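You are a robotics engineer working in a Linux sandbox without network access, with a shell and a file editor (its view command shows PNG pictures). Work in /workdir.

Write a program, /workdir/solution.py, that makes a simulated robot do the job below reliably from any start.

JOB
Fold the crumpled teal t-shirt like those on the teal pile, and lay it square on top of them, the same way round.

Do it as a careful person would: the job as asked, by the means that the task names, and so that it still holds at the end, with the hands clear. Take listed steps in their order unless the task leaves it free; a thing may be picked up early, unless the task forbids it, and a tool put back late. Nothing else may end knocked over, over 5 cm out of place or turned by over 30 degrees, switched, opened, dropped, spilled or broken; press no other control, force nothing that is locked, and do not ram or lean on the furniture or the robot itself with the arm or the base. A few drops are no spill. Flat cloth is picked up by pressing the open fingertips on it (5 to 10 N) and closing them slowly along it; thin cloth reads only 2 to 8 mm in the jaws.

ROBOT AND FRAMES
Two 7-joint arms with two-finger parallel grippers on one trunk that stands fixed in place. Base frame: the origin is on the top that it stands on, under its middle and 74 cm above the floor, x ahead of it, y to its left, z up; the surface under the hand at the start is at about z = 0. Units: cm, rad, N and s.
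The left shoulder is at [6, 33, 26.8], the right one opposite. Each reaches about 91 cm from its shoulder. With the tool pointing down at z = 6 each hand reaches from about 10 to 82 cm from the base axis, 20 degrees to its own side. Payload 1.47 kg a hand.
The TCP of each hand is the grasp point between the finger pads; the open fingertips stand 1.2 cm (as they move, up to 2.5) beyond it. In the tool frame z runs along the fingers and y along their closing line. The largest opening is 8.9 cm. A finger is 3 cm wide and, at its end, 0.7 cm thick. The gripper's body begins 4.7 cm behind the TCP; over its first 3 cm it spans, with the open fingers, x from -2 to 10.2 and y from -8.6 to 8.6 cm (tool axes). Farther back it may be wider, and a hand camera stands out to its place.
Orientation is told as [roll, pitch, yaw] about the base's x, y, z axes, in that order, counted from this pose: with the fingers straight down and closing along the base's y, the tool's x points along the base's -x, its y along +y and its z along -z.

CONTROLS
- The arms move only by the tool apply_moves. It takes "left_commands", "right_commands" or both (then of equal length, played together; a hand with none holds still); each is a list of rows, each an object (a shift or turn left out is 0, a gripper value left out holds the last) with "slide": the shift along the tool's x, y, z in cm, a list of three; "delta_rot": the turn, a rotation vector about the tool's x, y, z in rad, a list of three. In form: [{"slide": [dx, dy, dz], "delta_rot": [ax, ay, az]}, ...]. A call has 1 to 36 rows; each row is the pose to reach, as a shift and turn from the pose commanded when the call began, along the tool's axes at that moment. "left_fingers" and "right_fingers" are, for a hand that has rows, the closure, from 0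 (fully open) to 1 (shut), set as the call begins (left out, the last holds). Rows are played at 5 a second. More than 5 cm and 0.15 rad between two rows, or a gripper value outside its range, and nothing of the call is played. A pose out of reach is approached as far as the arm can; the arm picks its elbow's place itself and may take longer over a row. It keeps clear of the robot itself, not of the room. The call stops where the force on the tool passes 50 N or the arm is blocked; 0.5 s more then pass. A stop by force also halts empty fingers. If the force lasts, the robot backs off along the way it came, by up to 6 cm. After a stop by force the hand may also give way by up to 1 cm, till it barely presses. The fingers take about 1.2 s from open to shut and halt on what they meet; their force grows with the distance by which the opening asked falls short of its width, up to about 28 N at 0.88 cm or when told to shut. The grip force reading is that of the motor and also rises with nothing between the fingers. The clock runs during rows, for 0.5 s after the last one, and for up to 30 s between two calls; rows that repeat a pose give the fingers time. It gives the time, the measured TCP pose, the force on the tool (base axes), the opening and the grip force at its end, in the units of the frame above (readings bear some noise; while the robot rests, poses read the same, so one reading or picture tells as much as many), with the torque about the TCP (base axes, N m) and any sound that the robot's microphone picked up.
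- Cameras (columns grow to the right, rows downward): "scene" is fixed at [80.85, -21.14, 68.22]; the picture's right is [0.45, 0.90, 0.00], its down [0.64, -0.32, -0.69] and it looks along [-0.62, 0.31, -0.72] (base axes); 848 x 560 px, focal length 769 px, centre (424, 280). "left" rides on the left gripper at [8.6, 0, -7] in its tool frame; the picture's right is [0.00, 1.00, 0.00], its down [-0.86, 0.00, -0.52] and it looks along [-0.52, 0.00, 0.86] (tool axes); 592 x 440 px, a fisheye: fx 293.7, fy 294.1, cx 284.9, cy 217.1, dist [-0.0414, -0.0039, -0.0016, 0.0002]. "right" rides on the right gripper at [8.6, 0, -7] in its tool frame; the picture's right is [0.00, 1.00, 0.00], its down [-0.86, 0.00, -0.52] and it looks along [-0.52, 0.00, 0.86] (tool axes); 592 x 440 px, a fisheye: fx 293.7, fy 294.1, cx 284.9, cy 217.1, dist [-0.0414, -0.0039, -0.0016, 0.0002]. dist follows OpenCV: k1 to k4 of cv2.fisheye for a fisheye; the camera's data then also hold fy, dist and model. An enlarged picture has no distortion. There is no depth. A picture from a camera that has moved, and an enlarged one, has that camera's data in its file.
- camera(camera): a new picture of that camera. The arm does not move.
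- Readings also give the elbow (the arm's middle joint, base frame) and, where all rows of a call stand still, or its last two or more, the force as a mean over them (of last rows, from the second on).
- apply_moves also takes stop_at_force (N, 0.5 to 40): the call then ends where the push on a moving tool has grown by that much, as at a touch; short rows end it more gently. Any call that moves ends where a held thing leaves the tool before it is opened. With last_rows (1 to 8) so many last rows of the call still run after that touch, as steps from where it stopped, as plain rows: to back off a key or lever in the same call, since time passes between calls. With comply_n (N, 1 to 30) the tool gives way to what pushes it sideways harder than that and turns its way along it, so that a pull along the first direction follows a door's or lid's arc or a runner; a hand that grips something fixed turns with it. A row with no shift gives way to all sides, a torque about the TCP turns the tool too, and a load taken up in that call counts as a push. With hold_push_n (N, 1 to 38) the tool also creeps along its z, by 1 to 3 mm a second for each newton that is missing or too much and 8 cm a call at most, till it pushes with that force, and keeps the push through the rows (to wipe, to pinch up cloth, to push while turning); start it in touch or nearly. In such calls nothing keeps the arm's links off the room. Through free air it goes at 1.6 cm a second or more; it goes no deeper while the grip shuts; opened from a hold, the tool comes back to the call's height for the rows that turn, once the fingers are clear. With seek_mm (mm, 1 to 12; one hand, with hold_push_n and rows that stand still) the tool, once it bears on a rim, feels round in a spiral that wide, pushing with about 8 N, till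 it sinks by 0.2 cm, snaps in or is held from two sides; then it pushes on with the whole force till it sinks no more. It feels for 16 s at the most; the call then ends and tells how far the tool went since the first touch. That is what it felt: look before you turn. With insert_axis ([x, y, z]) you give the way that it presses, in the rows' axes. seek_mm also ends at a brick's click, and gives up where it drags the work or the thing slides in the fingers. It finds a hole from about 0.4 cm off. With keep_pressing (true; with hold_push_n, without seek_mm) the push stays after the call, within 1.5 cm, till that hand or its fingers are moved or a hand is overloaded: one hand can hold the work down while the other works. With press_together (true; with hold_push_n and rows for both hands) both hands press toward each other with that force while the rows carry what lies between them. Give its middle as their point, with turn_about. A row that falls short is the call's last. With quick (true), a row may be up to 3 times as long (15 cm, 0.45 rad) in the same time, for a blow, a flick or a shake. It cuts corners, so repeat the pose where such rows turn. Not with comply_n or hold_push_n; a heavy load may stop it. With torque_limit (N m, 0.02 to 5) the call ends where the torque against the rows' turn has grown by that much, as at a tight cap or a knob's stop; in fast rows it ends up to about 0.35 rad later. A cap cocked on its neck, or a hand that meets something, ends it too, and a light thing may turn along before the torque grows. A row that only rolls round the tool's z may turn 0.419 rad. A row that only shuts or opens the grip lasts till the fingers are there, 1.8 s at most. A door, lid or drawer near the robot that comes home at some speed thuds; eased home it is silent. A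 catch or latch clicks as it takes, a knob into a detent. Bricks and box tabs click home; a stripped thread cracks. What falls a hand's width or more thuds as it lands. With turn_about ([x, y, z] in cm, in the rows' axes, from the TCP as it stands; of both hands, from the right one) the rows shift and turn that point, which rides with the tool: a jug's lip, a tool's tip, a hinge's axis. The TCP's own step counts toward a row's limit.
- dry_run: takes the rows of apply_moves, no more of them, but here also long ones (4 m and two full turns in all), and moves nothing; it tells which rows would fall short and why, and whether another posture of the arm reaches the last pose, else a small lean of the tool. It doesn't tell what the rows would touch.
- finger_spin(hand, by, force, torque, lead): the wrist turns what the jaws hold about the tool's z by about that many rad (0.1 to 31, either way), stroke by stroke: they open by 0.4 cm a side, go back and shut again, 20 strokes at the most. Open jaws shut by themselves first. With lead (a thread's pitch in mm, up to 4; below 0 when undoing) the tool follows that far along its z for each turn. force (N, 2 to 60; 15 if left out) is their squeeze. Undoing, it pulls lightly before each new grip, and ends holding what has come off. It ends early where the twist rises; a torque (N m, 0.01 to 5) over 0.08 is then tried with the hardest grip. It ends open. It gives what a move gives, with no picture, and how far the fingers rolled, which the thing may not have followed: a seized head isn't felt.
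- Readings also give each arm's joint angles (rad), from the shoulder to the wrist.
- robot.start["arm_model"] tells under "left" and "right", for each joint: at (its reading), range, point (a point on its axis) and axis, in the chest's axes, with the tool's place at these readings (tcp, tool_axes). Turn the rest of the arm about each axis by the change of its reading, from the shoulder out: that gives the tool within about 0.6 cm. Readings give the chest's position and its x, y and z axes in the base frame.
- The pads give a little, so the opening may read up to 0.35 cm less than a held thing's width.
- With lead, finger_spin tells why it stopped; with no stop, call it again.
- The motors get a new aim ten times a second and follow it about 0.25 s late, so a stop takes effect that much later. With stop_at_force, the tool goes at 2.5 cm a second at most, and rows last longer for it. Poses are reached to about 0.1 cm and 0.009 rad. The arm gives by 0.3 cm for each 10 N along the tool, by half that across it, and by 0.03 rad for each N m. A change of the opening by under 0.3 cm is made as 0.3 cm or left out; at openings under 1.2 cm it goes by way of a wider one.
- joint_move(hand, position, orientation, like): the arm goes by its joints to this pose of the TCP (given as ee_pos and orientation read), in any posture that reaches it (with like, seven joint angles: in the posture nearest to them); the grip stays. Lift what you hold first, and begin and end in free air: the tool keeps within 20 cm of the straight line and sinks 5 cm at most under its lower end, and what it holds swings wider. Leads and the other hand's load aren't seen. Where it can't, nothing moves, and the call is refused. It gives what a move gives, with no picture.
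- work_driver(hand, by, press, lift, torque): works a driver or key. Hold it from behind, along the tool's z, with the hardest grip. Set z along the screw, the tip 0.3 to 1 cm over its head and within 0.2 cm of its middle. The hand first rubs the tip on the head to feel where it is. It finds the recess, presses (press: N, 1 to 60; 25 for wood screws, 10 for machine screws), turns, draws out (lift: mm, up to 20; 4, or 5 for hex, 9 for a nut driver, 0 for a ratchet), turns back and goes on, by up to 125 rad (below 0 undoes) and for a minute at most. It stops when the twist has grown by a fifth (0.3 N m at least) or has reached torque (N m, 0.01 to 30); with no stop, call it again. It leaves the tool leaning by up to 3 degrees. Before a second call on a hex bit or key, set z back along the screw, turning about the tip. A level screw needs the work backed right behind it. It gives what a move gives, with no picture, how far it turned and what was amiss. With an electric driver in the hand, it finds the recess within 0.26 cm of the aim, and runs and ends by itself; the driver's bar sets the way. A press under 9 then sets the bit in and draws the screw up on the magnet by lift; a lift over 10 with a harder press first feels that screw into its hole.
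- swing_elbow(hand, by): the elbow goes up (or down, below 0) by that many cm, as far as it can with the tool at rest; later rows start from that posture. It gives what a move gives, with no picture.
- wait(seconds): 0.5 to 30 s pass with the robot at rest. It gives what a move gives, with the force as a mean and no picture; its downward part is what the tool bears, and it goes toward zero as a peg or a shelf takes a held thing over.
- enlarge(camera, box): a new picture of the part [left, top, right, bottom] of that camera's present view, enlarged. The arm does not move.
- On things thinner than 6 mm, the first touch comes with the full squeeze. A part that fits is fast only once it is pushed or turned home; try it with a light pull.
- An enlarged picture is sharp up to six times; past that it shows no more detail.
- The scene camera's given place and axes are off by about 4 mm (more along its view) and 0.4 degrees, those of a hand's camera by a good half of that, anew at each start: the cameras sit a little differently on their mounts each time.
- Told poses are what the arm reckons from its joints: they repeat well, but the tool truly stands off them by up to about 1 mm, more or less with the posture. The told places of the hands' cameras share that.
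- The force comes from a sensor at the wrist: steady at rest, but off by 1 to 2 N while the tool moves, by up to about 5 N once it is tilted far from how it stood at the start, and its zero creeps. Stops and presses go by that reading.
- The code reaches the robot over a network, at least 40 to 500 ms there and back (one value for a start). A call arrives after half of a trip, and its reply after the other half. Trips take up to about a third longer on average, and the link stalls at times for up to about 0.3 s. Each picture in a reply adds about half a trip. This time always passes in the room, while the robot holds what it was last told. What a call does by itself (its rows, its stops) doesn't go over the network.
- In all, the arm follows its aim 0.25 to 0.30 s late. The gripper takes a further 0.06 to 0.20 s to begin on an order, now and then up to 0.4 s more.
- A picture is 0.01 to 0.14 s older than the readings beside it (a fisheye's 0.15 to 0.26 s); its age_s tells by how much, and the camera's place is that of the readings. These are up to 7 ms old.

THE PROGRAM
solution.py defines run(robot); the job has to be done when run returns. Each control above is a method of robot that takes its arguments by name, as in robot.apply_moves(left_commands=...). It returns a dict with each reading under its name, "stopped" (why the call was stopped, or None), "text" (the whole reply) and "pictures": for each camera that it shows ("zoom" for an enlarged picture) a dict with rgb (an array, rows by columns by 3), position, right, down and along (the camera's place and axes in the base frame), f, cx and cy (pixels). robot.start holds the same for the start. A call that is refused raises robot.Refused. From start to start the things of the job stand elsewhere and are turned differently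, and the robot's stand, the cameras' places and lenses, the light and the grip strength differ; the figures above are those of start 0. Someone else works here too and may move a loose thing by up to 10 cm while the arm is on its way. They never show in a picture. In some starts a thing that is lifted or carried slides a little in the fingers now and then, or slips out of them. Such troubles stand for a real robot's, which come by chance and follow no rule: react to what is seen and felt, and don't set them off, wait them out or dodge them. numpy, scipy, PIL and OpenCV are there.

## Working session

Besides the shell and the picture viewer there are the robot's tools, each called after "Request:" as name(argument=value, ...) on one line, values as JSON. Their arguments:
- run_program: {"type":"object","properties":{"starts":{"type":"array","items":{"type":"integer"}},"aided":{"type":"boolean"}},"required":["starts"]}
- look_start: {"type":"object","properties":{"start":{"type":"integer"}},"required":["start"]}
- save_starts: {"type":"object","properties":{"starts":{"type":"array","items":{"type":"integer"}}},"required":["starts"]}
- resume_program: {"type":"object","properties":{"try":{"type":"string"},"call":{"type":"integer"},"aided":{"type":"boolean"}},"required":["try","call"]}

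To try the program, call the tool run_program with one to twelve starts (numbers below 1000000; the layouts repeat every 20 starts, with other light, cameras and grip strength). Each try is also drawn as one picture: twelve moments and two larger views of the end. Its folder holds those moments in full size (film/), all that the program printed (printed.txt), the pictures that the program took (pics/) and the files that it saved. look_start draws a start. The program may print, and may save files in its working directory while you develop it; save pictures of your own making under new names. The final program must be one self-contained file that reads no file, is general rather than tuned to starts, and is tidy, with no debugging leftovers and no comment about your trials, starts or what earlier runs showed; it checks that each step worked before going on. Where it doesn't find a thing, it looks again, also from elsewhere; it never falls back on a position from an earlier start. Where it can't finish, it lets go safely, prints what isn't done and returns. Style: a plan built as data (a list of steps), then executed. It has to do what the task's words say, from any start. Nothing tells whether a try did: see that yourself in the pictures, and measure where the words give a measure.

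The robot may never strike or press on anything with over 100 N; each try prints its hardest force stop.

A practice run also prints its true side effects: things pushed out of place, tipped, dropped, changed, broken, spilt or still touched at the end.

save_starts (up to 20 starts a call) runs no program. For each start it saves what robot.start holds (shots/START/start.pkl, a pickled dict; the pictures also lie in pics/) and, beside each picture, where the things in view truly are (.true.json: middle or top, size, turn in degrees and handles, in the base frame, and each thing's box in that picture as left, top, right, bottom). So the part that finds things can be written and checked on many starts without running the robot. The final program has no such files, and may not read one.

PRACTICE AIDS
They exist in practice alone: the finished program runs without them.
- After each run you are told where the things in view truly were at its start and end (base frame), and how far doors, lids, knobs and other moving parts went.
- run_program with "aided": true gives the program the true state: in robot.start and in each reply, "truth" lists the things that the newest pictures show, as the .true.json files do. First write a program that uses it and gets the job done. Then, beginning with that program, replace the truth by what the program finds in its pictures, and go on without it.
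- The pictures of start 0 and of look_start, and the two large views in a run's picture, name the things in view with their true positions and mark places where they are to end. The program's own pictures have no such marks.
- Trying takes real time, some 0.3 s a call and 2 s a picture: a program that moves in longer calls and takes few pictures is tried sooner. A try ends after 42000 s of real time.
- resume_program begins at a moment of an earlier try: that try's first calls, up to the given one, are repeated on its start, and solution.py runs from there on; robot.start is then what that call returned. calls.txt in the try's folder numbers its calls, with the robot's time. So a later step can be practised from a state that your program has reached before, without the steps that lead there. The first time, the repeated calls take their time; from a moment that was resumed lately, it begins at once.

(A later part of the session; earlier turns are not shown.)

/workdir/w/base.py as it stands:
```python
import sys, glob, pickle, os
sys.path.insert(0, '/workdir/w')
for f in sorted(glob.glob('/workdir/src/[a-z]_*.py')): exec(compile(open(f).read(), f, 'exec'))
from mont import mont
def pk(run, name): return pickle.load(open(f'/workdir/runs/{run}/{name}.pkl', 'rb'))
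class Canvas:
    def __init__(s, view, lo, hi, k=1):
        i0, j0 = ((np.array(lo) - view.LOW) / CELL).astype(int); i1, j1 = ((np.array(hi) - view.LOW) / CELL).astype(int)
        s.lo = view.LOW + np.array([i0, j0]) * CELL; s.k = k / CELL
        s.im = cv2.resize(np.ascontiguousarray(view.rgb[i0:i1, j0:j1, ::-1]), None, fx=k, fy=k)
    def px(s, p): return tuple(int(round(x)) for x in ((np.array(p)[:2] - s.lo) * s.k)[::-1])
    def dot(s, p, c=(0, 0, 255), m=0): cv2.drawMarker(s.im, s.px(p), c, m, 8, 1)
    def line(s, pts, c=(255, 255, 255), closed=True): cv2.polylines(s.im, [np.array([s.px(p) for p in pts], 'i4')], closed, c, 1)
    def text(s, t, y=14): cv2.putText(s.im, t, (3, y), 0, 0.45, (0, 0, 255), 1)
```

```bash
cd /workdir; cat src/d_see.py src/e_read.py; cat src/dev0.py w/v.py w/e.py; cat w/pre.py w/fin.py
```

```text
# ------------------------------------------------------------------ pictures
CELL = 0.2                                     # cm per cell of a top view


def project(pic, points):
    """Pixel places of base-frame points; those out of view land far outside."""
    d = np.asarray(points, float) - pic["position"]
    x, y, z = d @ pic["right"], d @ pic["down"], d @ pic["along"]
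    if pic.get("model") == "fisheye":
        r = np.hypot(x, y) + 1e-9
        angle = np.arctan2(r, z)
        scale, hidden = angle * np.polyval([*pic["dist"][::-1], 1], angle ** 2) / r, angle > 0.95
    else:
        scale, hidden = 1 / np.maximum(z, 1), z < 1
    u = pic["cx"] + pic["f"] * x * scale
    v = pic["cy"] + pic.get("fy", pic["f"]) * y * scale
    return np.where(hidden, -1e4, u).astype("f4"), np.where(hidden, -1e4, v).astype("f4")


def free_of_hand(pic, shut=False):
    """The part of a hand camera's picture that its own gripper leaves free."""
    v, u = np.indices(pic["rgb"].shape[:2])
    across, down = abs(u - pic["cx"]) / pic["f"], (v - pic["cy"]) / pic["f"]
    finger = (across < 0.2) & (down > 0.05) if shut else (across > 0.28) & (down > 0.1 + np.maximum(across - 0.55, 0) * 1.7)
    return ~finger & (down < 0.52)


def cells(low, high, size):
    return np.dstack(np.meshgrid(np.arange(low[0], high[0], size), np.arange(low[1], high[1], size), indexing="ij"))


def at_height(xy, z):
    return np.concatenate([xy, np.full_like(xy[..., :1], z)], -1)


def colours(rgb):
    """Where a picture is teal, where it has the print's yellow, and its brightness."""
    r, g, b = np.moveaxis(np.log(cv2.GaussianBlur(rgb.astype("f4"), (0, 0), 0.7) + 6), 2, 0)
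    return (g - r > 0.38) & (b - r > 0.22), np.minimum(r, g) - b > 0.7, g


class TopView:
    """Pictures laid on a level plane, each place taken from the camera most nearly above it."""
    LOW, HIGH = np.array([-20.0, -85.0]), np.array([115.0, 90.0])

    def __init__(self, pics, z, shut=False):
        self.xy = cells(self.LOW, self.HIGH, CELL)
        slant = np.full(self.xy.shape[:2], np.inf)
        self.rgb = np.zeros(slant.shape + (3,), "u1")
        for pic in pics:
            u, v = project(pic, at_height(self.xy, z))
            off = np.linalg.norm(self.xy - pic["position"][:2], axis=2) / (pic["position"][2] - z)
            better = (cv2.remap(free_of_hand(pic, shut).astype("u1"), u, v, cv2.INTER_NEAREST) > 0) & (off < slant)
            slant[better] = off[better]
            self.rgb[better] = cv2.remap(pic["rgb"], u, v, cv2.INTER_CUBIC, borderMode=cv2.BORDER_REPLICATE)[better]
        self.seen = np.isfinite(slant)
        self.teal, self.yellow, _ = colours(self.rgb)

    def blobs(self, pile=None):
        """The teal things in view, largest first, leaving out the pile if it is given."""
        teal = self.teal & ~pile.covers(self.xy, 2.5) if pile else self.teal
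        near_teal = cv2.morphologyEx(teal.astype("u1"), cv2.MORPH_CLOSE, disc(4)) > 0
        cloth = teal | (near_teal & cv2.dilate(self.yellow.astype("u1"), disc(0.8)).astype(bool))
        cloth = cv2.morphologyEx(cloth.astype("u1"), cv2.MORPH_OPEN, disc(0.2))
        cloth = cv2.morphologyEx(cloth, cv2.MORPH_CLOSE, disc(0.6))
        contours, _ = cv2.findContours(cloth, cv2.RETR_EXTERNAL, cv2.CHAIN_APPROX_NONE)
        found = [Blob(self, contour) for contour in contours if cv2.contourArea(contour) * CELL ** 2 > 120]
        return sorted(found, key=lambda blob: -blob.area)

    def nearest_with_print(self, place):
        blobs = [blob for blob in self.blobs() if blob.print_area > 20]
        return min(blobs, key=lambda blob: np.linalg.norm(blob.middle - place), default=None)

    def label(self, near, forward):
        """The frame of the oblong print near a place, with u across it."""
        yellow = self.yellow & (np.linalg.norm(self.xy - near, axis=2) < 15)
        points = self.xy[cv2.morphologyEx(yellow.astype("u1"), cv2.MORPH_CLOSE, disc(1)) > 0]
        if len(points) * CELL ** 2 < 20:
            raise Trouble("the print does not show")
        across = np.linalg.eigh(np.cov(points.T))[1][:, 0]
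        return Frame(points.mean(0), across * np.sign(across @ forward))


def disc(radius):
    return cv2.getStructuringElement(cv2.MORPH_ELLIPSE, (2 * round(radius / CELL) + 1,) * 2)


class Blob:
    """One teal thing in a top view."""

    def __init__(self, view, contour):
        self.contour = contour
        self.mask = cv2.drawContours(np.zeros(view.seen.shape, "u1"), [contour], 0, 1, cv2.FILLED)
        self.outline = view.LOW + contour[:, 0, ::-1] * CELL
        self.points = view.xy[self.mask > 0]
        self.core = view.xy[cv2.erode(self.mask, disc(1.8)) > 0]
        self.print = view.xy[(self.mask > 0) & view.yellow]
        self.middle = self.points.mean(0)
        self.area = len(self.points) * CELL ** 2
        self.print_area = len(self.print) * CELL ** 2
        self.whole = view.seen[cv2.dilate(self.mask, disc(0.6)) > 0].all()
        self.box = cv2.boxPoints(cv2.minAreaRect(self.outline.astype("f4"))).astype(float)
        self.fill = self.area / np.prod(np.linalg.norm(self.box[1:3] - self.box[:2], axis=1))

    def still_in(self, pic):
        """Whether a new picture shows no bare table where this lay."""
        teal, yellow, bright = colours(pic["rgb"])
        if not teal.any():
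            return False
        bare = ~teal & ~yellow & (bright > np.median(bright[teal]))
        bare = cv2.erode(bare.astype("u1"), np.ones((5, 5))) & free_of_hand(pic)
        u, v = project(pic, at_height(self.core, 0.5))
        close = np.linalg.norm(self.core - pic["position"][:2], axis=1) < 22
        return CELL ** 2 * (close & (map_coordinates(bare, [v, u], order=0) > 0)).sum() < 15

    def notches(self):
        """The outline's bays, deepest first, as (depth, shore from rim to rim)."""
        hull = np.sort(cv2.convexHull(self.contour, returnPoints=False)[:, 0])
        bays = []
        for i, j in zip(hull, np.roll(hull, -1)):
            shore = np.roll(self.outline, -i, 0)[:(j - i) % len(self.outline) + 1]
            if np.linalg.norm(shore[-1] - shore[0]) > 1:
                depth = abs((shore - shore[0]) @ left_of(unit(shore[-1] - shore[0])))
                bays.append((depth.max(), shore))
        return sorted(bays, key=lambda bay: -bay[0])


def relief(pics, middle, half, blur):
    """Heights around a place from the parallax between pictures: (places, heights)."""
    size, levels = 0.125, np.arange(-1, 13, 0.2)
    xy = cells(middle - half, middle + half, size)

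    def smooth(image, cm):
        return cv2.GaussianBlur(image, (0, 0), cm / size)

    greys = [cv2.GaussianBlur(np.log(pic["rgb"].astype("f4").sum(2) + 20), (0, 0), 1) for pic in pics]
    match = []
    for z in levels:
        laid = [cv2.remap(grey, *project(pic, at_height(xy, z)), cv2.INTER_LINEAR) for pic, grey in zip(pics, greys)]
        laid = [image - smooth(image, 0.5) for image in laid]
        laid = [image / np.sqrt(smooth(image ** 2, 0.5) + 1e-5) for image in laid]
        match.append(smooth(sum(a * b for i, a in enumerate(laid) for b in laid[:i]), blur))
    return xy, cv2.medianBlur(levels[np.argmax(match, 0)].astype("f4"), 5)


# ------------------------------------------------------------------ shapes
COLLAR = 15.6                                  # from tip to tip


@dataclass
class Pile:
    frame: Frame                               # at its middle; u runs from the collar to the fold
    length: float
    width: float
    top: float
    label: Frame = None                        # the print on top
    pics: list = None                          # that it was measured in

    @classmethod
    def of(cls, blob, top):
        short, long = sorted(np.diff(blob.box[:3], axis=0), key=np.linalg.norm)
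        middle = blob.box.mean(0)
        u = unit(long) * np.copysign(1, (blob.middle - middle) @ long)      # the collar's end is the emptier one
        return cls(Frame(middle, u), np.linalg.norm(long), np.linalg.norm(short), top)

    def outline_at(self, z):
        """Its outline, taken to lie at another height."""
        blob = TopView(self.pics, z).nearest_with_print(self.frame.origin)
        if not blob:
            raise Trouble("the pile does not show")
        return blob.outline

    def covers(self, xy, margin):
        return (abs(self.frame.local(xy)) < np.array([self.length, self.width]) / 2 + margin).all(-1)


class Heap:
    """The crumpled shirt: its axis from the collar's end, the hem corner, and roughly the cuff."""

    def __init__(self, blob):
        depth, shore = next(iter(blob.notches()), (0, None))
        if depth < 2.5 or not blob.print_area:
            raise Trouble("no hem corner shows on the heap")
        axis = np.linalg.eigh(np.cov(blob.points.T))[1][:, 1]
        self.axis = axis * np.sign((blob.middle - blob.print.mean(0)) @ axis)
        if shore[0] @ self.axis > shore[-1] @ self.axis:
            shore = shore[::-1]
        across = left_of(self.axis)
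        self.inward = across * np.sign((blob.middle - shore[-1]) @ across)
        tongue = shore[np.linalg.norm(shore - shore[-1], axis=1) < 6]
        tip = tongue[np.argmax(tongue @ (-self.axis - 0.7 * self.inward))]
        self.hem = tip + 0.7 * self.axis
        self.cuff = self.hem - 0.9 * self.axis + 10.6 * self.inward


def sleeve_crest(pics, near):
    """The steep edge of the sleeve that lies on the heap: (place, uphill direction, height)."""
    xy, heights = relief(pics, near, 6, 0.35)
    size = xy[1, 0, 0] - xy[0, 0, 0]
    slope = np.dstack(np.gradient(cv2.GaussianBlur(heights, (0, 0), 0.5 / size)))
    uphill = unit(slope[np.linalg.norm(xy - near, axis=2) < 2.5].mean(0))
    steps = np.arange(-3, 4, 0.1)
    band = near + steps[:, None, None] * uphill + np.linspace(-1.5, 1.5, 7)[:, None] * left_of(uphill)
    profile = np.median(map_coordinates(heights, np.moveaxis((band - xy[0, 0]) / size, 2, 0), order=1), 1)
    rise = profile[10:] - profile[:-10]
    foot = np.argmax(rise[:-10])
    if rise[foot] < 1:
        raise Trouble("no sleeve shows on the heap")
    return near + steps[foot + 5] * uphill, uphill, profile[foot:foot + 20].max()


class Flat:
    """The edges of the spread or folded shirt, in a frame that runs along its far side."""

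    def __init__(self, blob, bench):
        self.blob = blob
        self.set_frame(bench)
        along = np.arange(self.end + 4, self.top - 7)
        if len(along) < 8:
            raise Trouble("the shirt is bunched up")
        slope, offset = np.polyfit(along, [self.sides(b)[1] for b in along], 1)
        self.set_frame(Frame(bench.place(offset + slope * self.top, self.top), unit(bench.u - slope * bench.v)))
        self.length = self.top - self.end

    def set_frame(self, frame):
        self.frame, self.points = frame, frame.local(self.blob.points)
        self.end, self.top = np.percentile(self.points[:, 1], 1), self.points[:, 1].max()

    def extent(self, axis, at):
        line = self.points[abs(self.points[:, 1 - axis] - at) < 0.5, axis]
        if not len(line):
            raise Trouble("the shirt is out of shape")
        return line.min(), line.max()

    def sides(self, b):
        return self.extent(0, b)

    def ends(self, a):
        return self.extent(1, a)

    def sticking_out(self, side):
        """A place to pinch what sticks out beyond the near side in the collar's half, or None."""
        out = self.points[(self.points[:, 0] < side - 1.2) & (self.points[:, 1] > self.top - 33)]
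        if len(out) * CELL ** 2 < 3:
            return None
        tip = out[:, 0].min()
        return np.array([tip + 0.8, np.median(out[out[:, 0] < tip + 2.5, 1])])

    def neck(self):
        """Where across the shirt the dip of the neck lies, or None."""
        for depth, shore in self.blob.notches():
            rims = self.frame.local(shore[[0, -1]])
            if 1 < depth < 3.2 and rims[:, 1].min() > self.top - 2.8 and abs(np.ptp(rims[:, 0]) - COLLAR) < 1.9:
                return rims[:, 0].mean()
        return None

    def collar(self):
        """The collar's middle, from its near tip if the far one does not show."""
        return self.neck() or topmost(self.points, -30, -16)[0] + COLLAR / 2


def topmost(points, low, high):
    """Of the points in a band along the shirt, the one furthest toward the collar's end."""
    band = points[(low < points[:, 0]) & (points[:, 0] < high)]
    if not len(band):
        raise Trouble("the shirt is out of shape")
    return band[np.argmax(band[:, 1])]


# ---- development harness
import os, re, time, builtins, json
START = int((re.findall(r"start(\d+)", os.getcwd()) or [0])[0])
_log = open("log.txt", "a")
def print(*a, **k):
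    builtins.print(*a, file=_log); _log.flush()
class Spy:
    def __init__(s, r): s.r = r; s.start = r.start; s.Refused = r.Refused; s.t0 = time.time(); s.n = 0; s.truth = {}; s.note(r.start)
    def note(s, l):
        for t in l.get("truth") or []: s.truth.setdefault(t["name"], {}); s.truth[t["name"]][t["centre"][2] > 2.5 if "folded" in t["name"] else 0] = t
    def __getattr__(s, name):
        def call(**k):
            l = getattr(s.r, name)(**k); s.n += 1; s.note(l)
            if name in ("apply_moves", "joint_move", "wait", "swing_elbow"):
                extra = [x for x in l["text"].split("\n") if not x.startswith(("t:", "left_", "right_", "chest", "left joints", "right joints"))]
                f = lambda v, n=1: ",".join(f"{x:.{n}f}" for x in v)
                print(f"#{s.n} t={l['t']:.0f} {name[:5]}", " | ".join(
                    f"{f(l[h+'_ee_pos'])} o{f(l[h+'_orientation'],2)} F{f(l[h+'_ft_force'])} w{l[h+'_gripper_width']} g{l[h+'_grip_force']:.0f} j{f(l[h+'_joint angles'])} e{f(l[h+'_elbow'],0)}" for h in HANDS), *[e[:260] for e in extra])
            return l
        return call
def truth(robot, tag=""):
    t = robot.truth.get("teal t-shirt", {}).get(0); p = robot.truth.get("folded teal t-shirt", {}).get(True)
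    if t: print("   TRUTH", tag, t["own_corners"], "neck", t["neck"], "open", t["lies_open"], "top", t["top_z"], "pile", p and (p["centre"], p["yaw"]), "box", t["corners"], t["centre"])
def save_pics(name, pics):
    import pickle; pickle.dump(pics, open(name + ".pkl", "wb"))
def vary():
    pass
_print = print
def print(*a):
    if len(a) == 1 and ": " in str(a[0]): builtins.print(a[0][:150]); _print("SAY", *a)
    else: _print(*a)
def tell(flat):
    print("flat", flat.frame, "len %.1f" % flat.length, "med %.1f" % (flat.top - np.median([flat.ends(a)[0] for a in range(-20, -2)])), "collar", flat.neck(), flat.collar(), "sides", [np.round(flat.sides(b), 1).tolist() for b in np.arange(-6, flat.end, -9)])
def tell_packet(job):
    lab = job.packet.label
    print("label", job.pile.frame.local(lab.origin) - job.pile.frame.local(job.pile.label.origin), "%.1f" % np.degrees(heading(lab.u) - heading(job.pile.frame.u)), "abs", job.pile.frame.local(lab.origin))
    truth(job.arms.robot, "packet")
real_run = run
def run(robot):
    np.set_printoptions(precision=2, suppress=True, legacy="1.25")
    vary(); real_run(Spy(robot))
"""pre.py runs: collar end of the packet at each look after the lay-down"""
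exec(open('/workdir/w/base.py').read())
from vis import load
ims=[]
for r in sys.argv[1:]:
    c=np.array({1:(42,35),4:(47,50),7:(47,35),8:(42,50),16:(42,50),19:(42,50),11:(42,45),12:(37,45),18:(47,50)}.get(int(r.split('start')[1])%20,(47,45)),float)
    fs=sorted(glob.glob(f'{r}/pics/*.png')); last=max(i for i,f in enumerate(fs) if 'right' in f); fs=fs[last+1:]; fs=fs[len(fs)%2:]
    for k in eval(os.environ.get('K','[0,-2]')):
        p=load(fs[k]); g=cells((-21,-18),(5,18),0.1); im=cv2.remap(p['rgb'],*project(p,np.dstack([c+g,np.interp(g[...,0],[-17,-10,0],[4.3,5.5,5.8])])),cv2.INTER_CUBIC)
        im=np.ascontiguousarray(np.clip(im*(np.array([65,145,130])/np.median(im[colours(im)[0]],0)),0,255).astype('u1')[...,::-1])
        for a in (-15,-10,-5,0): cv2.line(im,(0,(a+21)*10),(12,(a+21)*10),(0,0,255),1); cv2.line(im,(348,(a+21)*10),(360,(a+21)*10),(0,0,255),1)
        cv2.putText(im,r[-3:]+' %d'%k,(4,14),0,0.5,(0,0,255),1); ims.append(im)
mont(ims,'/workdir/w/o.jpg',4,260)
"""fin.py runs...: final pile, ortho-rectified by its own relief, pile box (true centre) and +-2.5 box; prints edges"""
exec(open('/workdir/w/base.py').read())
from vis import load
import re
ims=[]
for r in sys.argv[1:]:
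    log=open(f'{r}/log.txt').read() if os.path.exists(f'{r}/log.txt') else ''
    if 'on the pile; draw' in open(f'{r}/printed.txt').read(): print(r,'no end'); continue
    ps=pickle.load(open(sorted(glob.glob(f'{r}/pile*.pkl'))[int(os.environ.get('K',-1))],'rb')) if glob.glob(f'{r}/pile*.pkl') else [load(f) for f in sorted(glob.glob(f'{r}/pics/*_left.png'))[-2:]]
    t=re.findall(r'TRUTH.* neck (\[.*?\]) open \S+ top (\S+) pile \((\[.*?\]), (\S+)\)',log)
    if t: neck,top,c,yaw=map(eval,t[-1]); c=np.array(c[:2]); a=np.radians(yaw-90)
    else:
        c=np.array({1:(42,35),4:(47,50),7:(47,35),8:(42,50),16:(42,50),19:(42,50),11:(42,45),12:(37,45),18:(47,50)}.get(int(r.split('start')[1])%20,(47,45)),float); a=np.radians(1); neck=None; top=0
    F=Frame(c,np.array([np.cos(a),np.sin(a)]))
    g=cells((-23,-19),(23,19),0.125); xy=c+g[...,:1]*F.u+g[...,1:]*F.v
    hxy,h=relief(ps,c,24,0.8)
    H=map_coordinates(h,np.moveaxis((xy-hxy[0,0])/0.125,2,0),order=0,mode='nearest')
    Z=np.interp(g[...,0],[-17,-10,0,17],[4.6,5.5,5.8,6.0])
    w=np.clip((g[...,0]+3)/6,0,1)[...,None]
    L=[cv2.remap(p['rgb'],*project(p,np.dstack([xy,Z])),cv2.INTER_CUBIC) for p in ps]
    im=np.where(g[...,:1]<0,L[0],L[-1]); teal,yel,_=colours(im)
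    m=cv2.morphologyEx((teal|yel).astype('u1'),cv2.MORPH_CLOSE,np.ones((7,7)))>0; m=cv2.morphologyEx(m.astype('u1'),cv2.MORPH_OPEN,np.ones((3,3)))>0
    p=g[m]; lo,hi=p.min(0),p.max(0); core=cv2.erode(m.astype('u1'),np.ones((49,49)))>0
    print(r[5:],'u %.1f..%.1f (%.1f) v %.1f..%.1f (%.1f) fill %.2f'%(lo[0],hi[0],hi[0]-lo[0],lo[1],hi[1],hi[1]-lo[1],m.sum()*0.125**2/np.prod(hi-lo)),'h',np.percentile(H[core],[10,50,90]).round(1),'top',top,'neck',neck and F.local(np.array(neck[:2])).round(1))
    im=np.ascontiguousarray(np.clip(im*(np.array([65,145,130])/np.median(im[teal],0)),0,255).astype('u1')[...,::-1])
    for e,col in ((0,(255,255,255)),(2.5,(0,0,255))):
        cv2.rectangle(im,(int((19-14-e)*8),int((23-17.2-e)*8)),(int((19+14+e)*8),int((23+17.8+e)*8)),col,1)
    cv2.putText(im,r[5:],(4,14),0,0.5,(0,0,255),1); ims.append(im)
mont(ims,'/workdir/w/o.jpg',6,300)
```

```bash
cd /workdir; K=[0] python3 w/pre.py runs/092_start*; tail -32 runs/092_start354/calls.txt | cut -c1-200; tail -32 runs/092_start351/calls.txt | cut -c1-200
```

```text
118 208.1 s apply_moves
119 209.6 s apply_moves
120 211.0 s apply_moves
121 213.8 s apply_moves
122 215.2 s apply_moves
123 220.9 s apply_moves
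124 224.6 s apply_moves
125 226.3 s apply_moves
126 229.7 s apply_moves
127 232.1 s apply_moves
128 235.1 s apply_moves
129 237.7 s apply_moves
130 239.8 s apply_moves
131 245.0 s joint_move
132 246.7 s apply_moves
133 247.0 s camera
134 248.8 s joint_move
135 250.5 s apply_moves
136 250.8 s camera
137 253.9 s apply_moves
138 255.7 s apply_moves
139 258.4 s apply_moves
140 260.4 s apply_moves
141 265.0 s apply_moves
142 267.4 s apply_moves
143 269.5 s apply_moves
144 272.5 s apply_moves
145 274.4 s apply_moves
146 274.7 s camera
147 276.4 s joint_move
148 278.1 s apply_moves
149 278.3 s camera
116 238.5 s apply_moves
117 244.6 s apply_moves
118 248.2 s apply_moves
119 251.1 s apply_moves
120 254.5 s apply_moves
121 257.3 s apply_moves
122 260.6 s apply_moves
123 263.5 s apply_moves
124 266.7 s apply_moves
125 267.2 s camera
126 269.3 s apply_moves
127 269.7 s camera
128 273.2 s apply_moves
129 275.2 s apply_moves
130 278.2 s apply_moves
131 280.4 s apply_moves
132 282.4 s apply_moves
133 284.0 s apply_moves
134 287.0 s apply_moves
135 289.2 s apply_moves
136 291.0 s apply_moves
137 292.6 s apply_moves
138 295.6 s apply_moves
139 297.8 s apply_moves
140 302.6 s apply_moves
141 305.2 s apply_moves
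142 307.2 s apply_moves
143 309.8 s apply_moves
144 312.0 s apply_moves
145 312.5 s camera
146 314.5 s apply_moves
147 314.9 s camera
```

View /workdir/w/o.jpg

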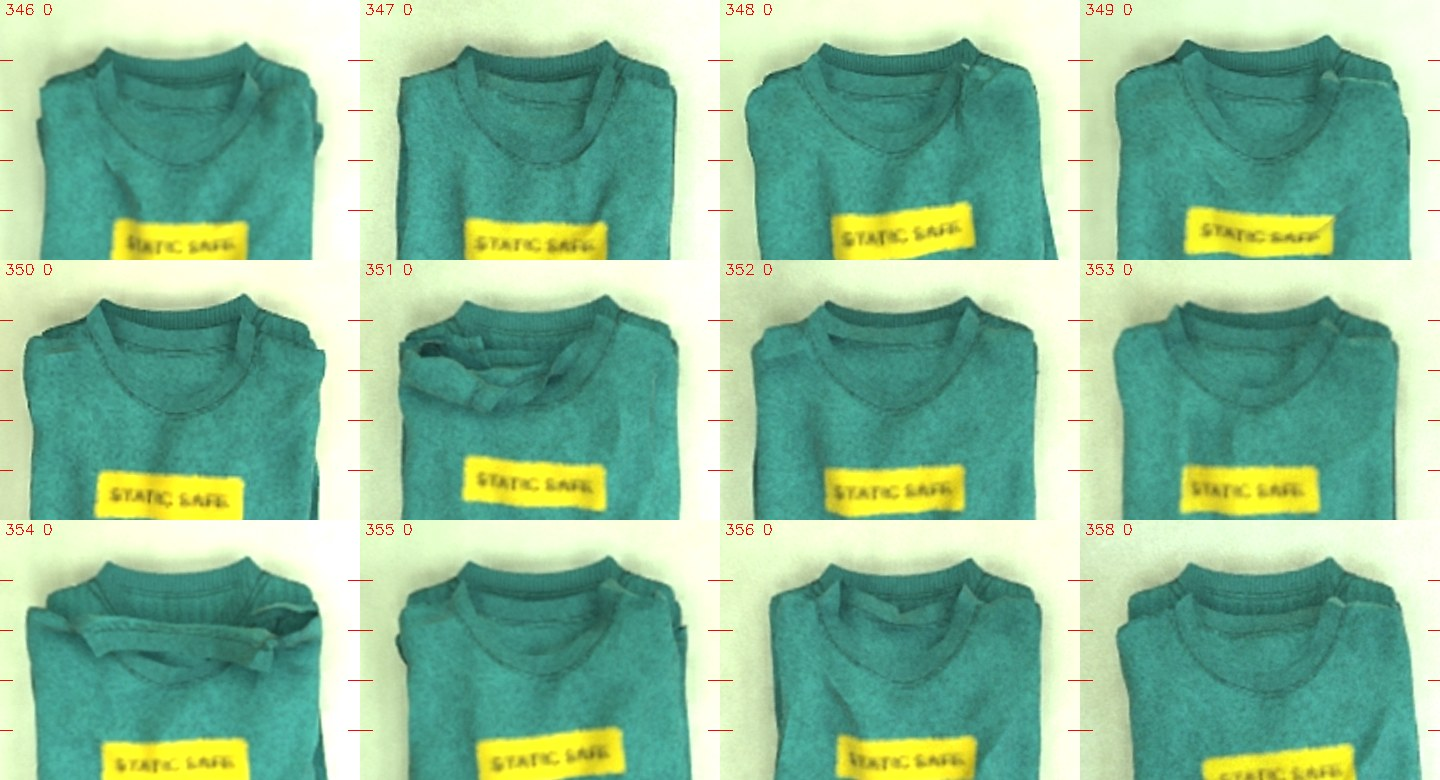

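```bash
cd /workdir; ls runs | grep -E '^0(4[5-9]|5|6|7|8[0-6])' | tr '\n' ' '; for r in runs/083_* runs/084_* runs/085_*; do echo "== $r"; awk '/development harness/{f=1} f' $r/solution.py | tail -32 | cut -c1-230; done | head -130
```

```text
045_start172 046_start172 047_start172 048_start172 049_start122 050_start122 051_start172 052_start180 052_start181 052_start182 052_start183 052_start184 052_start186 052_start187 052_start188 052_start191 052_start192 052_start198 052_start199 053_start199 054_start200 054_start201 054_start202 054_start203 054_start204 054_start206 054_start207 054_start208 054_start209 054_start211 054_start212 054_start219 055_start219 056_start200 057_start200 058_start219 059_start220 059_start221 059_start222 059_start224 059_start227 059_start228 059_start230 059_start231 059_start232 059_start233 059_start235 059_start239 060_start240 060_start241 060_start242 060_start243 060_start244 060_start246 060_start247 060_start248 060_start249 060_start252 060_start254 060_start255 061_start248 062_start243 063_start255 064_start248 065_start255 066_start248 067_start243 068_start255 069_start248 070_start255 071_start248 072_start248 073_start255 074_start248 075_start228 076_start221 077_start233 078_start248 079_start228 080_start233 081_start248 082_start260 082_start261 082_start262 082_start263 082_start264 082_start266 082_start267 082_start268 082_start269 082_start270 082_start271 082_start273 083_start266 084_start266 085_start266 086_start272 086_start274 086_start275 086_start276 086_start278 086_start279 086_start280 086_start281 086_start283 086_start284 086_start287 086_start289 == runs/083_start266
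def vary():
    pass
class Shot:
    def do(self, arms):
        pic = arms.robot.start["pictures"].get("scene") or getattr(arms, "sc", None) or arms.robot.camera(camera="scene")["pictures"]["scene"]
        arms.sc = pic
        u, v = project(pic, xyz(CENTRE + (-8, 0), 6))
        arms.robot.enlarge(camera="scene", box=np.clip([u - 125, v - 90, u + 125, v + 90], 0, [848, 560] * 2).astype(int).tolist())
        truth(arms.robot, "shot")
def stroke(job, b=10, z=1.3, tilt=0.0, a0=-0.5, a1=-14):
    frame = job.pile.frame
    path = [(a0, 9), (a0, z + 0.3), (a1, z), (a1, 9)]
    ways = {hand: [pinch_pose(hand, frame.place(a, side * b), astride(hand, frame.u, tilt), 0, job.height + h) for a, h in path] for hand, side in SIDE.items()}
    return [Move({h: w[:1] for h, w in ways.items()}, 0), Move({h: w[1:2] for h, w in ways.items()}, step=2), Shot(), Move({h: w[2:] for h, w in ways.items()}, step=2), Shot()]
def rel(job):
    return [Shot(), Release(opening=6), Shot()]
def resume2(job):
    global CENTRE
    CENTRE = job.pile.frame.origin
    job.packet = None; job.arms.holding = set(HANDS); job.height = 3.71
    PLAN[:] = [Stage("x", [rel, stroke, see_packet], attempts=1)]
LAY = {1: (42, 35), 4: (47, 50), 7: (47, 35), 8: (42, 50), 16: (42, 50), 19: (42, 50), 11: (42, 45), 12: (37, 45), 18: (47, 50)}
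def say(text):
    print("SAY", text); builtins.print(text[:150])
def resume(job):
    c = np.array(LAY.get(START % 20, (47, 45)), float)
    job.pile = Pile(Frame(c + (0.4, 0), BASE.u), 35.3, 28.2, 3.5, Frame(c + (0.8, 0), BASE.u)); job.bench = Frame(np.array([min(43.5, c[0] + 6), min(c[1] - 19.4, 26)]), BASE.u)
    resume2(job)
real_run = run
def run(robot):
    np.set_printoptions(precision=2, suppress=True, legacy="1.25")
    vary(); real_run(Spy(robot))
== runs/084_start266
def vary():
    pass
class Shot:
    def do(self, arms):
        pic = arms.robot.start["pictures"].get("scene") or getattr(arms, "sc", None) or arms.robot.camera(camera="scene")["pictures"]["scene"]
        arms.sc = pic
        u, v = project(pic, xyz(CENTRE + (-8, 0), 6))
        arms.robot.enlarge(camera="scene", box=np.clip([u - 125, v - 90, u + 125, v + 90], 0, [848, 560] * 2).astype(int).tolist())
        truth(arms.robot, "shot")
def stroke(job, b=9.5, tilt=0.3):
    frame = job.pile.frame
    path = [(-2, 8), (-2.5, 2.8), (-9, 2.5), (-14, 2.0), (-14, 9)]
    ways = {hand: [tips_at(hand, xyz(frame.place(a, side * b), job.height + h), astride(hand, frame.u, tilt)) for a, h in path] for hand, side in SIDE.items()}
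    return [Move({h: w[:1] for h, w in ways.items()}, 0, rest=2), Move({h: w[1:3] for h, w in ways.items()}, step=2), Shot(), Move({h: w[3:] for h, w in ways.items()}, step=2), Shot()]
def rel(job):
    return [Release(opening=6)]
def resume2(job):
    global CENTRE
    CENTRE = job.pile.frame.origin
    job.packet = None; job.arms.holding = set(HANDS); job.height = 3.71
    PLAN[:] = [Stage("x", [rel, stroke, see_packet], attempts=1)]
LAY = {1: (42, 35), 4: (47, 50), 7: (47, 35), 8: (42, 50), 16: (42, 50), 19: (42, 50), 11: (42, 45), 12: (37, 45), 18: (47, 50)}
def say(text):
    print("SAY", text); builtins.print(text[:150])
def resume(job):
    c = np.array(LAY.get(START % 20, (47, 45)), float)
    job.pile = Pile(Frame(c + (0.4, 0), BASE.u), 35.3, 28.2, 3.5, Frame(c + (0.8, 0), BASE.u)); job.bench = Frame(np.array([min(43.5, c[0] + 6), min(c[1] - 19.4, 26)]), BASE.u)
    resume2(job)
real_run = run
def run(robot):
    np.set_printoptions(precision=2, suppress=True, legacy="1.25")
    vary(); real_run(Spy(robot))
== runs/085_start266
def vary():
    pass
class Shot:
    def do(self, arms):
        pic = arms.robot.start["pictures"].get("scene") or getattr(arms, "sc", None) or arms.robot.camera(camera="scene")["pictures"]["scene"]
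        arms.sc = pic
        u, v = project(pic, xyz(CENTRE + (-8, 0), 6))
        arms.robot.enlarge(camera="scene", box=np.clip([u - 125, v - 90, u + 125, v + 90], 0, [848, 560] * 2).astype(int).tolist())
        truth(arms.robot, "shot")
def stroke(job, b=9.5, tilt=0.3):
    frame = job.pile.frame
    path = [(-2, 8), (-2.5, 2.8), (-9, 2.5), (-14, 2.0), (-14, 9)]
    ways = {hand: [tips_at(hand, xyz(frame.place(a, side * b), job.height + h), astride(hand, frame.u, tilt)) for a, h in path] for hand, side in SIDE.items()}
    return [Move({h: w[:1] for h, w in ways.items()}, 0, rest=2), Move({h: w[1:3] for h, w in ways.items()}, step=2), Shot(), Move({h: w[3:] for h, w in ways.items()}, step=2), Shot()]
def rel(job):
    return [Release(opening=6)]
def resume2(job):
    global CENTRE
    CENTRE = job.pile.frame.origin
    job.packet = None; job.arms.holding = set(HANDS); job.height = 3.71
    PLAN[:] = [Stage("x", [rel, tip_collar_back, lambda job: [Shot()], see_packet, draw_shoulders, lambda job: [Shot()], see_packet], attempts=1)]
LAY = {1: (42, 35), 4: (47, 50), 7: (47, 35), 8: (42, 50), 16: (42, 50), 19: (42, 50), 11: (42, 45), 12: (37, 45), 18: (47, 50)}
def say(text):
    print("SAY", text); builtins.print(text[:150])
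def resume(job):
    c = np.array(LAY.get(START % 20, (47, 45)), float)
    job.pile = Pile(Frame(c + (0.4, 0), BASE.u), 35.3, 28.2, 3.5, Frame(c + (0.8, 0), BASE.u)); job.bench = Frame(np.array([min(43.5, c[0] + 6), min(c[1] - 19.4, 26)]), BASE.u)
    resume2(job)
real_run = run
def run(robot):
    np.set_printoptions(precision=2, suppress=True, legacy="1.25")
    vary(); real_run(Spy(robot))
```

```bash
cd /workdir; cat src/b_poses.py; cat w/replay.py; ls runs/092_start354; cat w/base.py
```

```text
# ------------------------------------------------------------------ poses
HANDS = ("left", "right")
SIDE = {"left": 1, "right": -1}
SHOULDER = {hand: np.array([6.0, 33.0 * side, 26.8]) for hand, side in SIDE.items()}
EASY_POSTURE = {"left": [0.5, -0.4, -0.1, 2.1, 0.2, 1.3, -1.2], "right": [0.2, -0.4, -0.2, 2.1, 0.0, 1.5, -1.5]}
REACHING_ACROSS = [-0.4, -0.3, -0.2, 2.0, 0.0, 1.4, -2.0]      # the left arm's posture for work on the right
DOWN = np.diag([-1.0, 1.0, -1.0])              # the tool's axes at zero roll, pitch and yaw
UP = np.array([0.0, 0.0, 1.0])
CAMERA = np.array([8.6, 0.0, -7.0])            # in the tool frame
WIDEST = 8.9
TIPS = 2.5                                     # shut fingertips beyond the TCP
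WRIST = 24.7                                   # behind the TCP
ARM = 62.5                                     # from shoulder to wrist, nearly straight
WOUND_UP = (2.6, 2.6, 2.9, 2.9)                # of the four rolling joints
HAND_BALLS = np.array([[0, 0, 0, 3], [0, 3, -8, 4.5], [0, -3, -8, 4.5],      # the hand's shape: x, y, z, radius
                       [*CAMERA, 2.3], [0, 0, -17, 5.5]])


def unit(v):
    return np.asarray(v, float) / np.linalg.norm(v)


def left_of(v):
    return np.array([-v[1], v[0]])


def heading(v):
    return np.arctan2(v[1], v[0])


def xyz(xy, z):
    return np.array([xy[0], xy[1], z], float)


def turn(rotvec):
    return Rotation.from_rotvec(rotvec).as_matrix()


def upright(yaw):
    return turn(UP * yaw) @ DOWN


def closing_along(hand, line):
    """Upright axes whose fingers close along a level line, in the range that the wrist likes."""
    yaw = (heading(line) - np.pi / 2) * SIDE[hand] % np.pi
    return upright(yaw * SIDE[hand])


def lean(axes, toward, angle):
    """Tip the fingers toward a level direction."""
    return turn(np.cross(unit(xyz(toward, 0)), UP) * angle) @ axes


def strain(hand, tcp, axes):
    """How far from the shoulder the wrist has to be for this pose."""
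    way = tcp - WRIST * axes[:, 2] - SHOULDER[hand]
    along = way @ axes[:, 2]
    return np.hypot(along, np.linalg.norm(way - along * axes[:, 2]) - 7.6)


def tips_at(hand, point, axes, toward=None):
    """The pose with the shut fingertips at a point, leaning as far as the arm's reach demands."""
    toward = point - SHOULDER[hand] if toward is None else toward
    for angle in np.arange(0, 1.31, 0.02):
        leaning = lean(axes, toward, angle)
        tcp = point - TIPS * leaning[:, 2]
        if strain(hand, tcp, leaning) <= ARM:
            break
    for arm, shoulder in SHOULDER.items():
        room = 25 if arm == hand else 16
        while tcp[2] < 22 and np.linalg.norm((tcp - WRIST * leaning[:, 2] - shoulder)[:2]) < room and leaning[2, 2] < -0.8:
            leaning = lean(leaning, shoulder - point, 0.02)
            tcp = point - TIPS * leaning[:, 2]
    return tcp, leaning


def reaches(hand, point, axes):
    return strain(hand, *tips_at(hand, point, axes)) <= ARM


def arc(hand, start, end, axes, tilt, z, rise=0.8):
    """Poses that swing the fingertips over a fold line; z holds the first and last height."""
    radius, way = np.linalg.norm(end - start) / 2, []
    for part in np.linspace(0, 1, 9)[1:]:
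        place = start + (end - start) * (1 - np.cos(np.pi * part)) / 2
        height = np.interp(part, [0, 0.5], z) + rise * radius * np.sin(np.pi * part)
        way.append(tips_at(hand, xyz(place, height), lean(axes, start - end, tilt * part ** 0.5)))
    return way


def tips_beyond(opening):
    return np.interp(opening, [2.7, 4.0, 5.3, 7.1, WIDEST], [TIPS, 2.4, 2.25, 1.85, 1.2])


def pinch_pose(hand, xy, axes, opening, floor):
    """The pose with the open fingertips astride a place and the lowest of them at a height."""
    sideways = left_of(axes[:2, 1])
    sideways = sideways * np.sign(sideways @ (xy - SHOULDER[hand][:2]))
    _, axes = tips_at(hand, xyz(xy, floor + 0.5), axes, sideways)
    drop = abs(axes[2, 1]) * (opening / 2 + 0.5) + abs(axes[2, 0]) * 1.2
    return xyz(xy, floor + drop) - tips_beyond(opening) * axes[:, 2], axes


def rows_through(starts, ways, step):
    """Cut each hand's way into equally many rows that are short enough to be played."""
    rows = {hand: [starts[hand]] for hand in ways}
    for goals in zip(*ways.values()):
        legs = {}
        for hand, (tcp, axes) in zip(ways, goals):
            here, now = rows[hand][-1]
            legs[hand] = here, now, tcp - here, Rotation.from_matrix(axes @ now.T).as_rotvec()
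        count = max(max(np.linalg.norm(shift) / step, np.linalg.norm(spin) / 0.13) for _, _, shift, spin in legs.values())
        for part in np.linspace(0, 1, int(count) + 2)[1:]:
            for hand, (here, now, shift, spin) in legs.items():
                rows[hand].append((here + shift * part, turn(spin * part) @ now))
    return {hand: way[1:] for hand, way in rows.items()}


def hand_gap(one, other):
    """The free space between two hands in these poses."""
    a, b = (tcp + HAND_BALLS[:, :3] @ axes.T for tcp, axes in (one, other))
    return (np.linalg.norm(a[:, None] - b, axis=2) - HAND_BALLS[:, 3] - HAND_BALLS[:, 3:]).min()


@dataclass
class Frame:
    """Level axes on the table: u across the shirt, v along it toward its collar."""
    origin: np.ndarray
    u: np.ndarray

    @property
    def v(self):
        return left_of(self.u)

    def place(self, a, b):
        return self.origin + a * self.u + b * self.v

    def local(self, xy):
        return (xy - self.origin) @ np.column_stack([self.u, self.v])

    def axes(self, hand):
        """Upright, closing along u, with the camera on the side of the other hand."""
        return upright(heading(self.u) + SIDE[hand] * np.pi / 2)


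BASE = Frame(np.zeros(2), np.array([1.0, 0.0]))


"""replay.py run solA solB: run programs against a run's pictures with an ideal robot; list the calls whose end poses differ"""
import sys,glob,os,re,numpy as np,types,builtins
sys.path.insert(0,'/workdir/w')
from vis import load
from scipy.spatial.transform import Rotation as Rot
DOWN=np.diag([-1.,1,-1]); H=('left','right')
class Ideal:
    class Refused(Exception): pass
    def __init__(s,run,skip=()):
        s.pics=[f for f in sorted(glob.glob(run+'/pics/*.png')) if '/000_' not in f and not any('/%s_'%k in f for k in skip)]
        s.p={'left':np.array([41.,21,29]),'right':np.array([42.,-20,30])}; s.R={h:DOWN for h in H}; s.w=dict.fromkeys(H,8.9); s.calls=[]; s.thick=0.31; s.start=s.state()
    def state(s):
        d=dict(stopped=None,text='',t=0); span=np.linalg.norm(s.p['left']-s.p['right'])
        for h in H:
            d.update({h+'_ee_pos':s.p[h],h+'_orientation':Rot.from_matrix(s.R[h]@DOWN).as_euler('xyz'),h+'_gripper_width':max(s.w[h],s.thick),h+'_grip_force':25,h+'_joint angles':[0,0,0,2,0,1,0],h+'_elbow':[0,0,0],h+'_ft_force':[0,0.4*span*(-1 if h=='left' else 1),0]})
        return d
    def note(s,name,n=0):
        fr=[f.function for f in __import__('inspect').stack(0)]
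        s.calls.append((name,n,np.r_[s.p['left'],s.p['right'],10*s.R['left'].ravel(),10*s.R['right'].ravel(),s.w['left'],s.w['right']])); return s.state()
    def apply_moves(s,**k):
        for h in H:
            if h+'_commands' in k:
                cs=k[h+'_commands']; b=dict(slide=[0,0,0],delta_rot=[0,0,0]); assert 0<len(cs)<=36
                for c in cs:
                    assert np.linalg.norm(np.subtract(c['slide'],b['slide']))<5 and (Rot.from_rotvec(c['delta_rot'])*Rot.from_rotvec(b['delta_rot']).inv()).magnitude()<0.15; b=c
                s.p[h]=s.p[h]+s.R[h]@c['slide']; s.R[h]=s.R[h]@Rot.from_rotvec(c['delta_rot']).as_matrix()
                if 'hold_push_n' in k: s.p[h][2]=6.3
                if h+'_fingers' in k:
                    if s.w[h]>6 and s.p[h][2]<4: s.thick=0.8
                    s.w[h]=8.9*(1-k[h+'_fingers'])
        return s.note('move',len(cs))
    def joint_move(s,hand,position,orientation,like):
        s.p[hand]=np.array(position); s.R[hand]=Rot.from_euler('xyz',orientation).as_matrix()@DOWN; return s.note('joint')
    def nxt(s,name):
        f=next(f for f in s.pics if f.endswith(name+'.png')); s.pics.remove(f); return {'pictures':{name:load(f)}}
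    def camera(s,camera): return s.nxt(camera)
    def enlarge(s,camera,box): return s.nxt('zoom')
def play(run,sol,skip=()):
    m=types.ModuleType('sol'); sys.modules['sol']=m; os.chdir('/tmp'); exec(compile(open(sol).read(),sol,'exec'),m.__dict__); r=Ideal(run,skip); m.run(r); return r.calls
if __name__=='__main__':
    run,a,b=[os.path.abspath(x) for x in sys.argv[1:4]]
    A,B=play(run,a),play(run,b,sys.argv[4:]); print(len(A),len(B))
    for i,(x,y) in enumerate(zip(A,B)):
        if x[:2]!=y[:2] or abs(x[2]-y[2]).max()>0.02: print(i,x[:2],y[1],x[2][:6].round(1),(y[2]-x[2])[:6].round(2),abs(x[2]-y[2])[6:].max().round(2))
calls.txt
film
film.png
pics
printed.txt
solution.py
import sys, glob, pickle, os
sys.path.insert(0, '/workdir/w')
for f in sorted(glob.glob('/workdir/src/[a-z]_*.py')): exec(compile(open(f).read(), f, 'exec'))
from mont import mont
def pk(run, name): return pickle.load(open(f'/workdir/runs/{run}/{name}.pkl', 'rb'))
class Canvas:
    def __init__(s, view, lo, hi, k=1):
        i0, j0 = ((np.array(lo) - view.LOW) / CELL).astype(int); i1, j1 = ((np.array(hi) - view.LOW) / CELL).astype(int)
        s.lo = view.LOW + np.array([i0, j0]) * CELL; s.k = k / CELL
        s.im = cv2.resize(np.ascontiguousarray(view.rgb[i0:i1, j0:j1, ::-1]), None, fx=k, fy=k)
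    def px(s, p): return tuple(int(round(x)) for x in ((np.array(p)[:2] - s.lo) * s.k)[::-1])
    def dot(s, p, c=(0, 0, 255), m=0): cv2.drawMarker(s.im, s.px(p), c, m, 8, 1)
    def line(s, pts, c=(255, 255, 255), closed=True): cv2.polylines(s.im, [np.array([s.px(p) for p in pts], 'i4')], closed, c, 1)
    def text(s, t, y=14): cv2.putText(s.im, t, (3, y), 0, 0.45, (0, 0, 255), 1)
```

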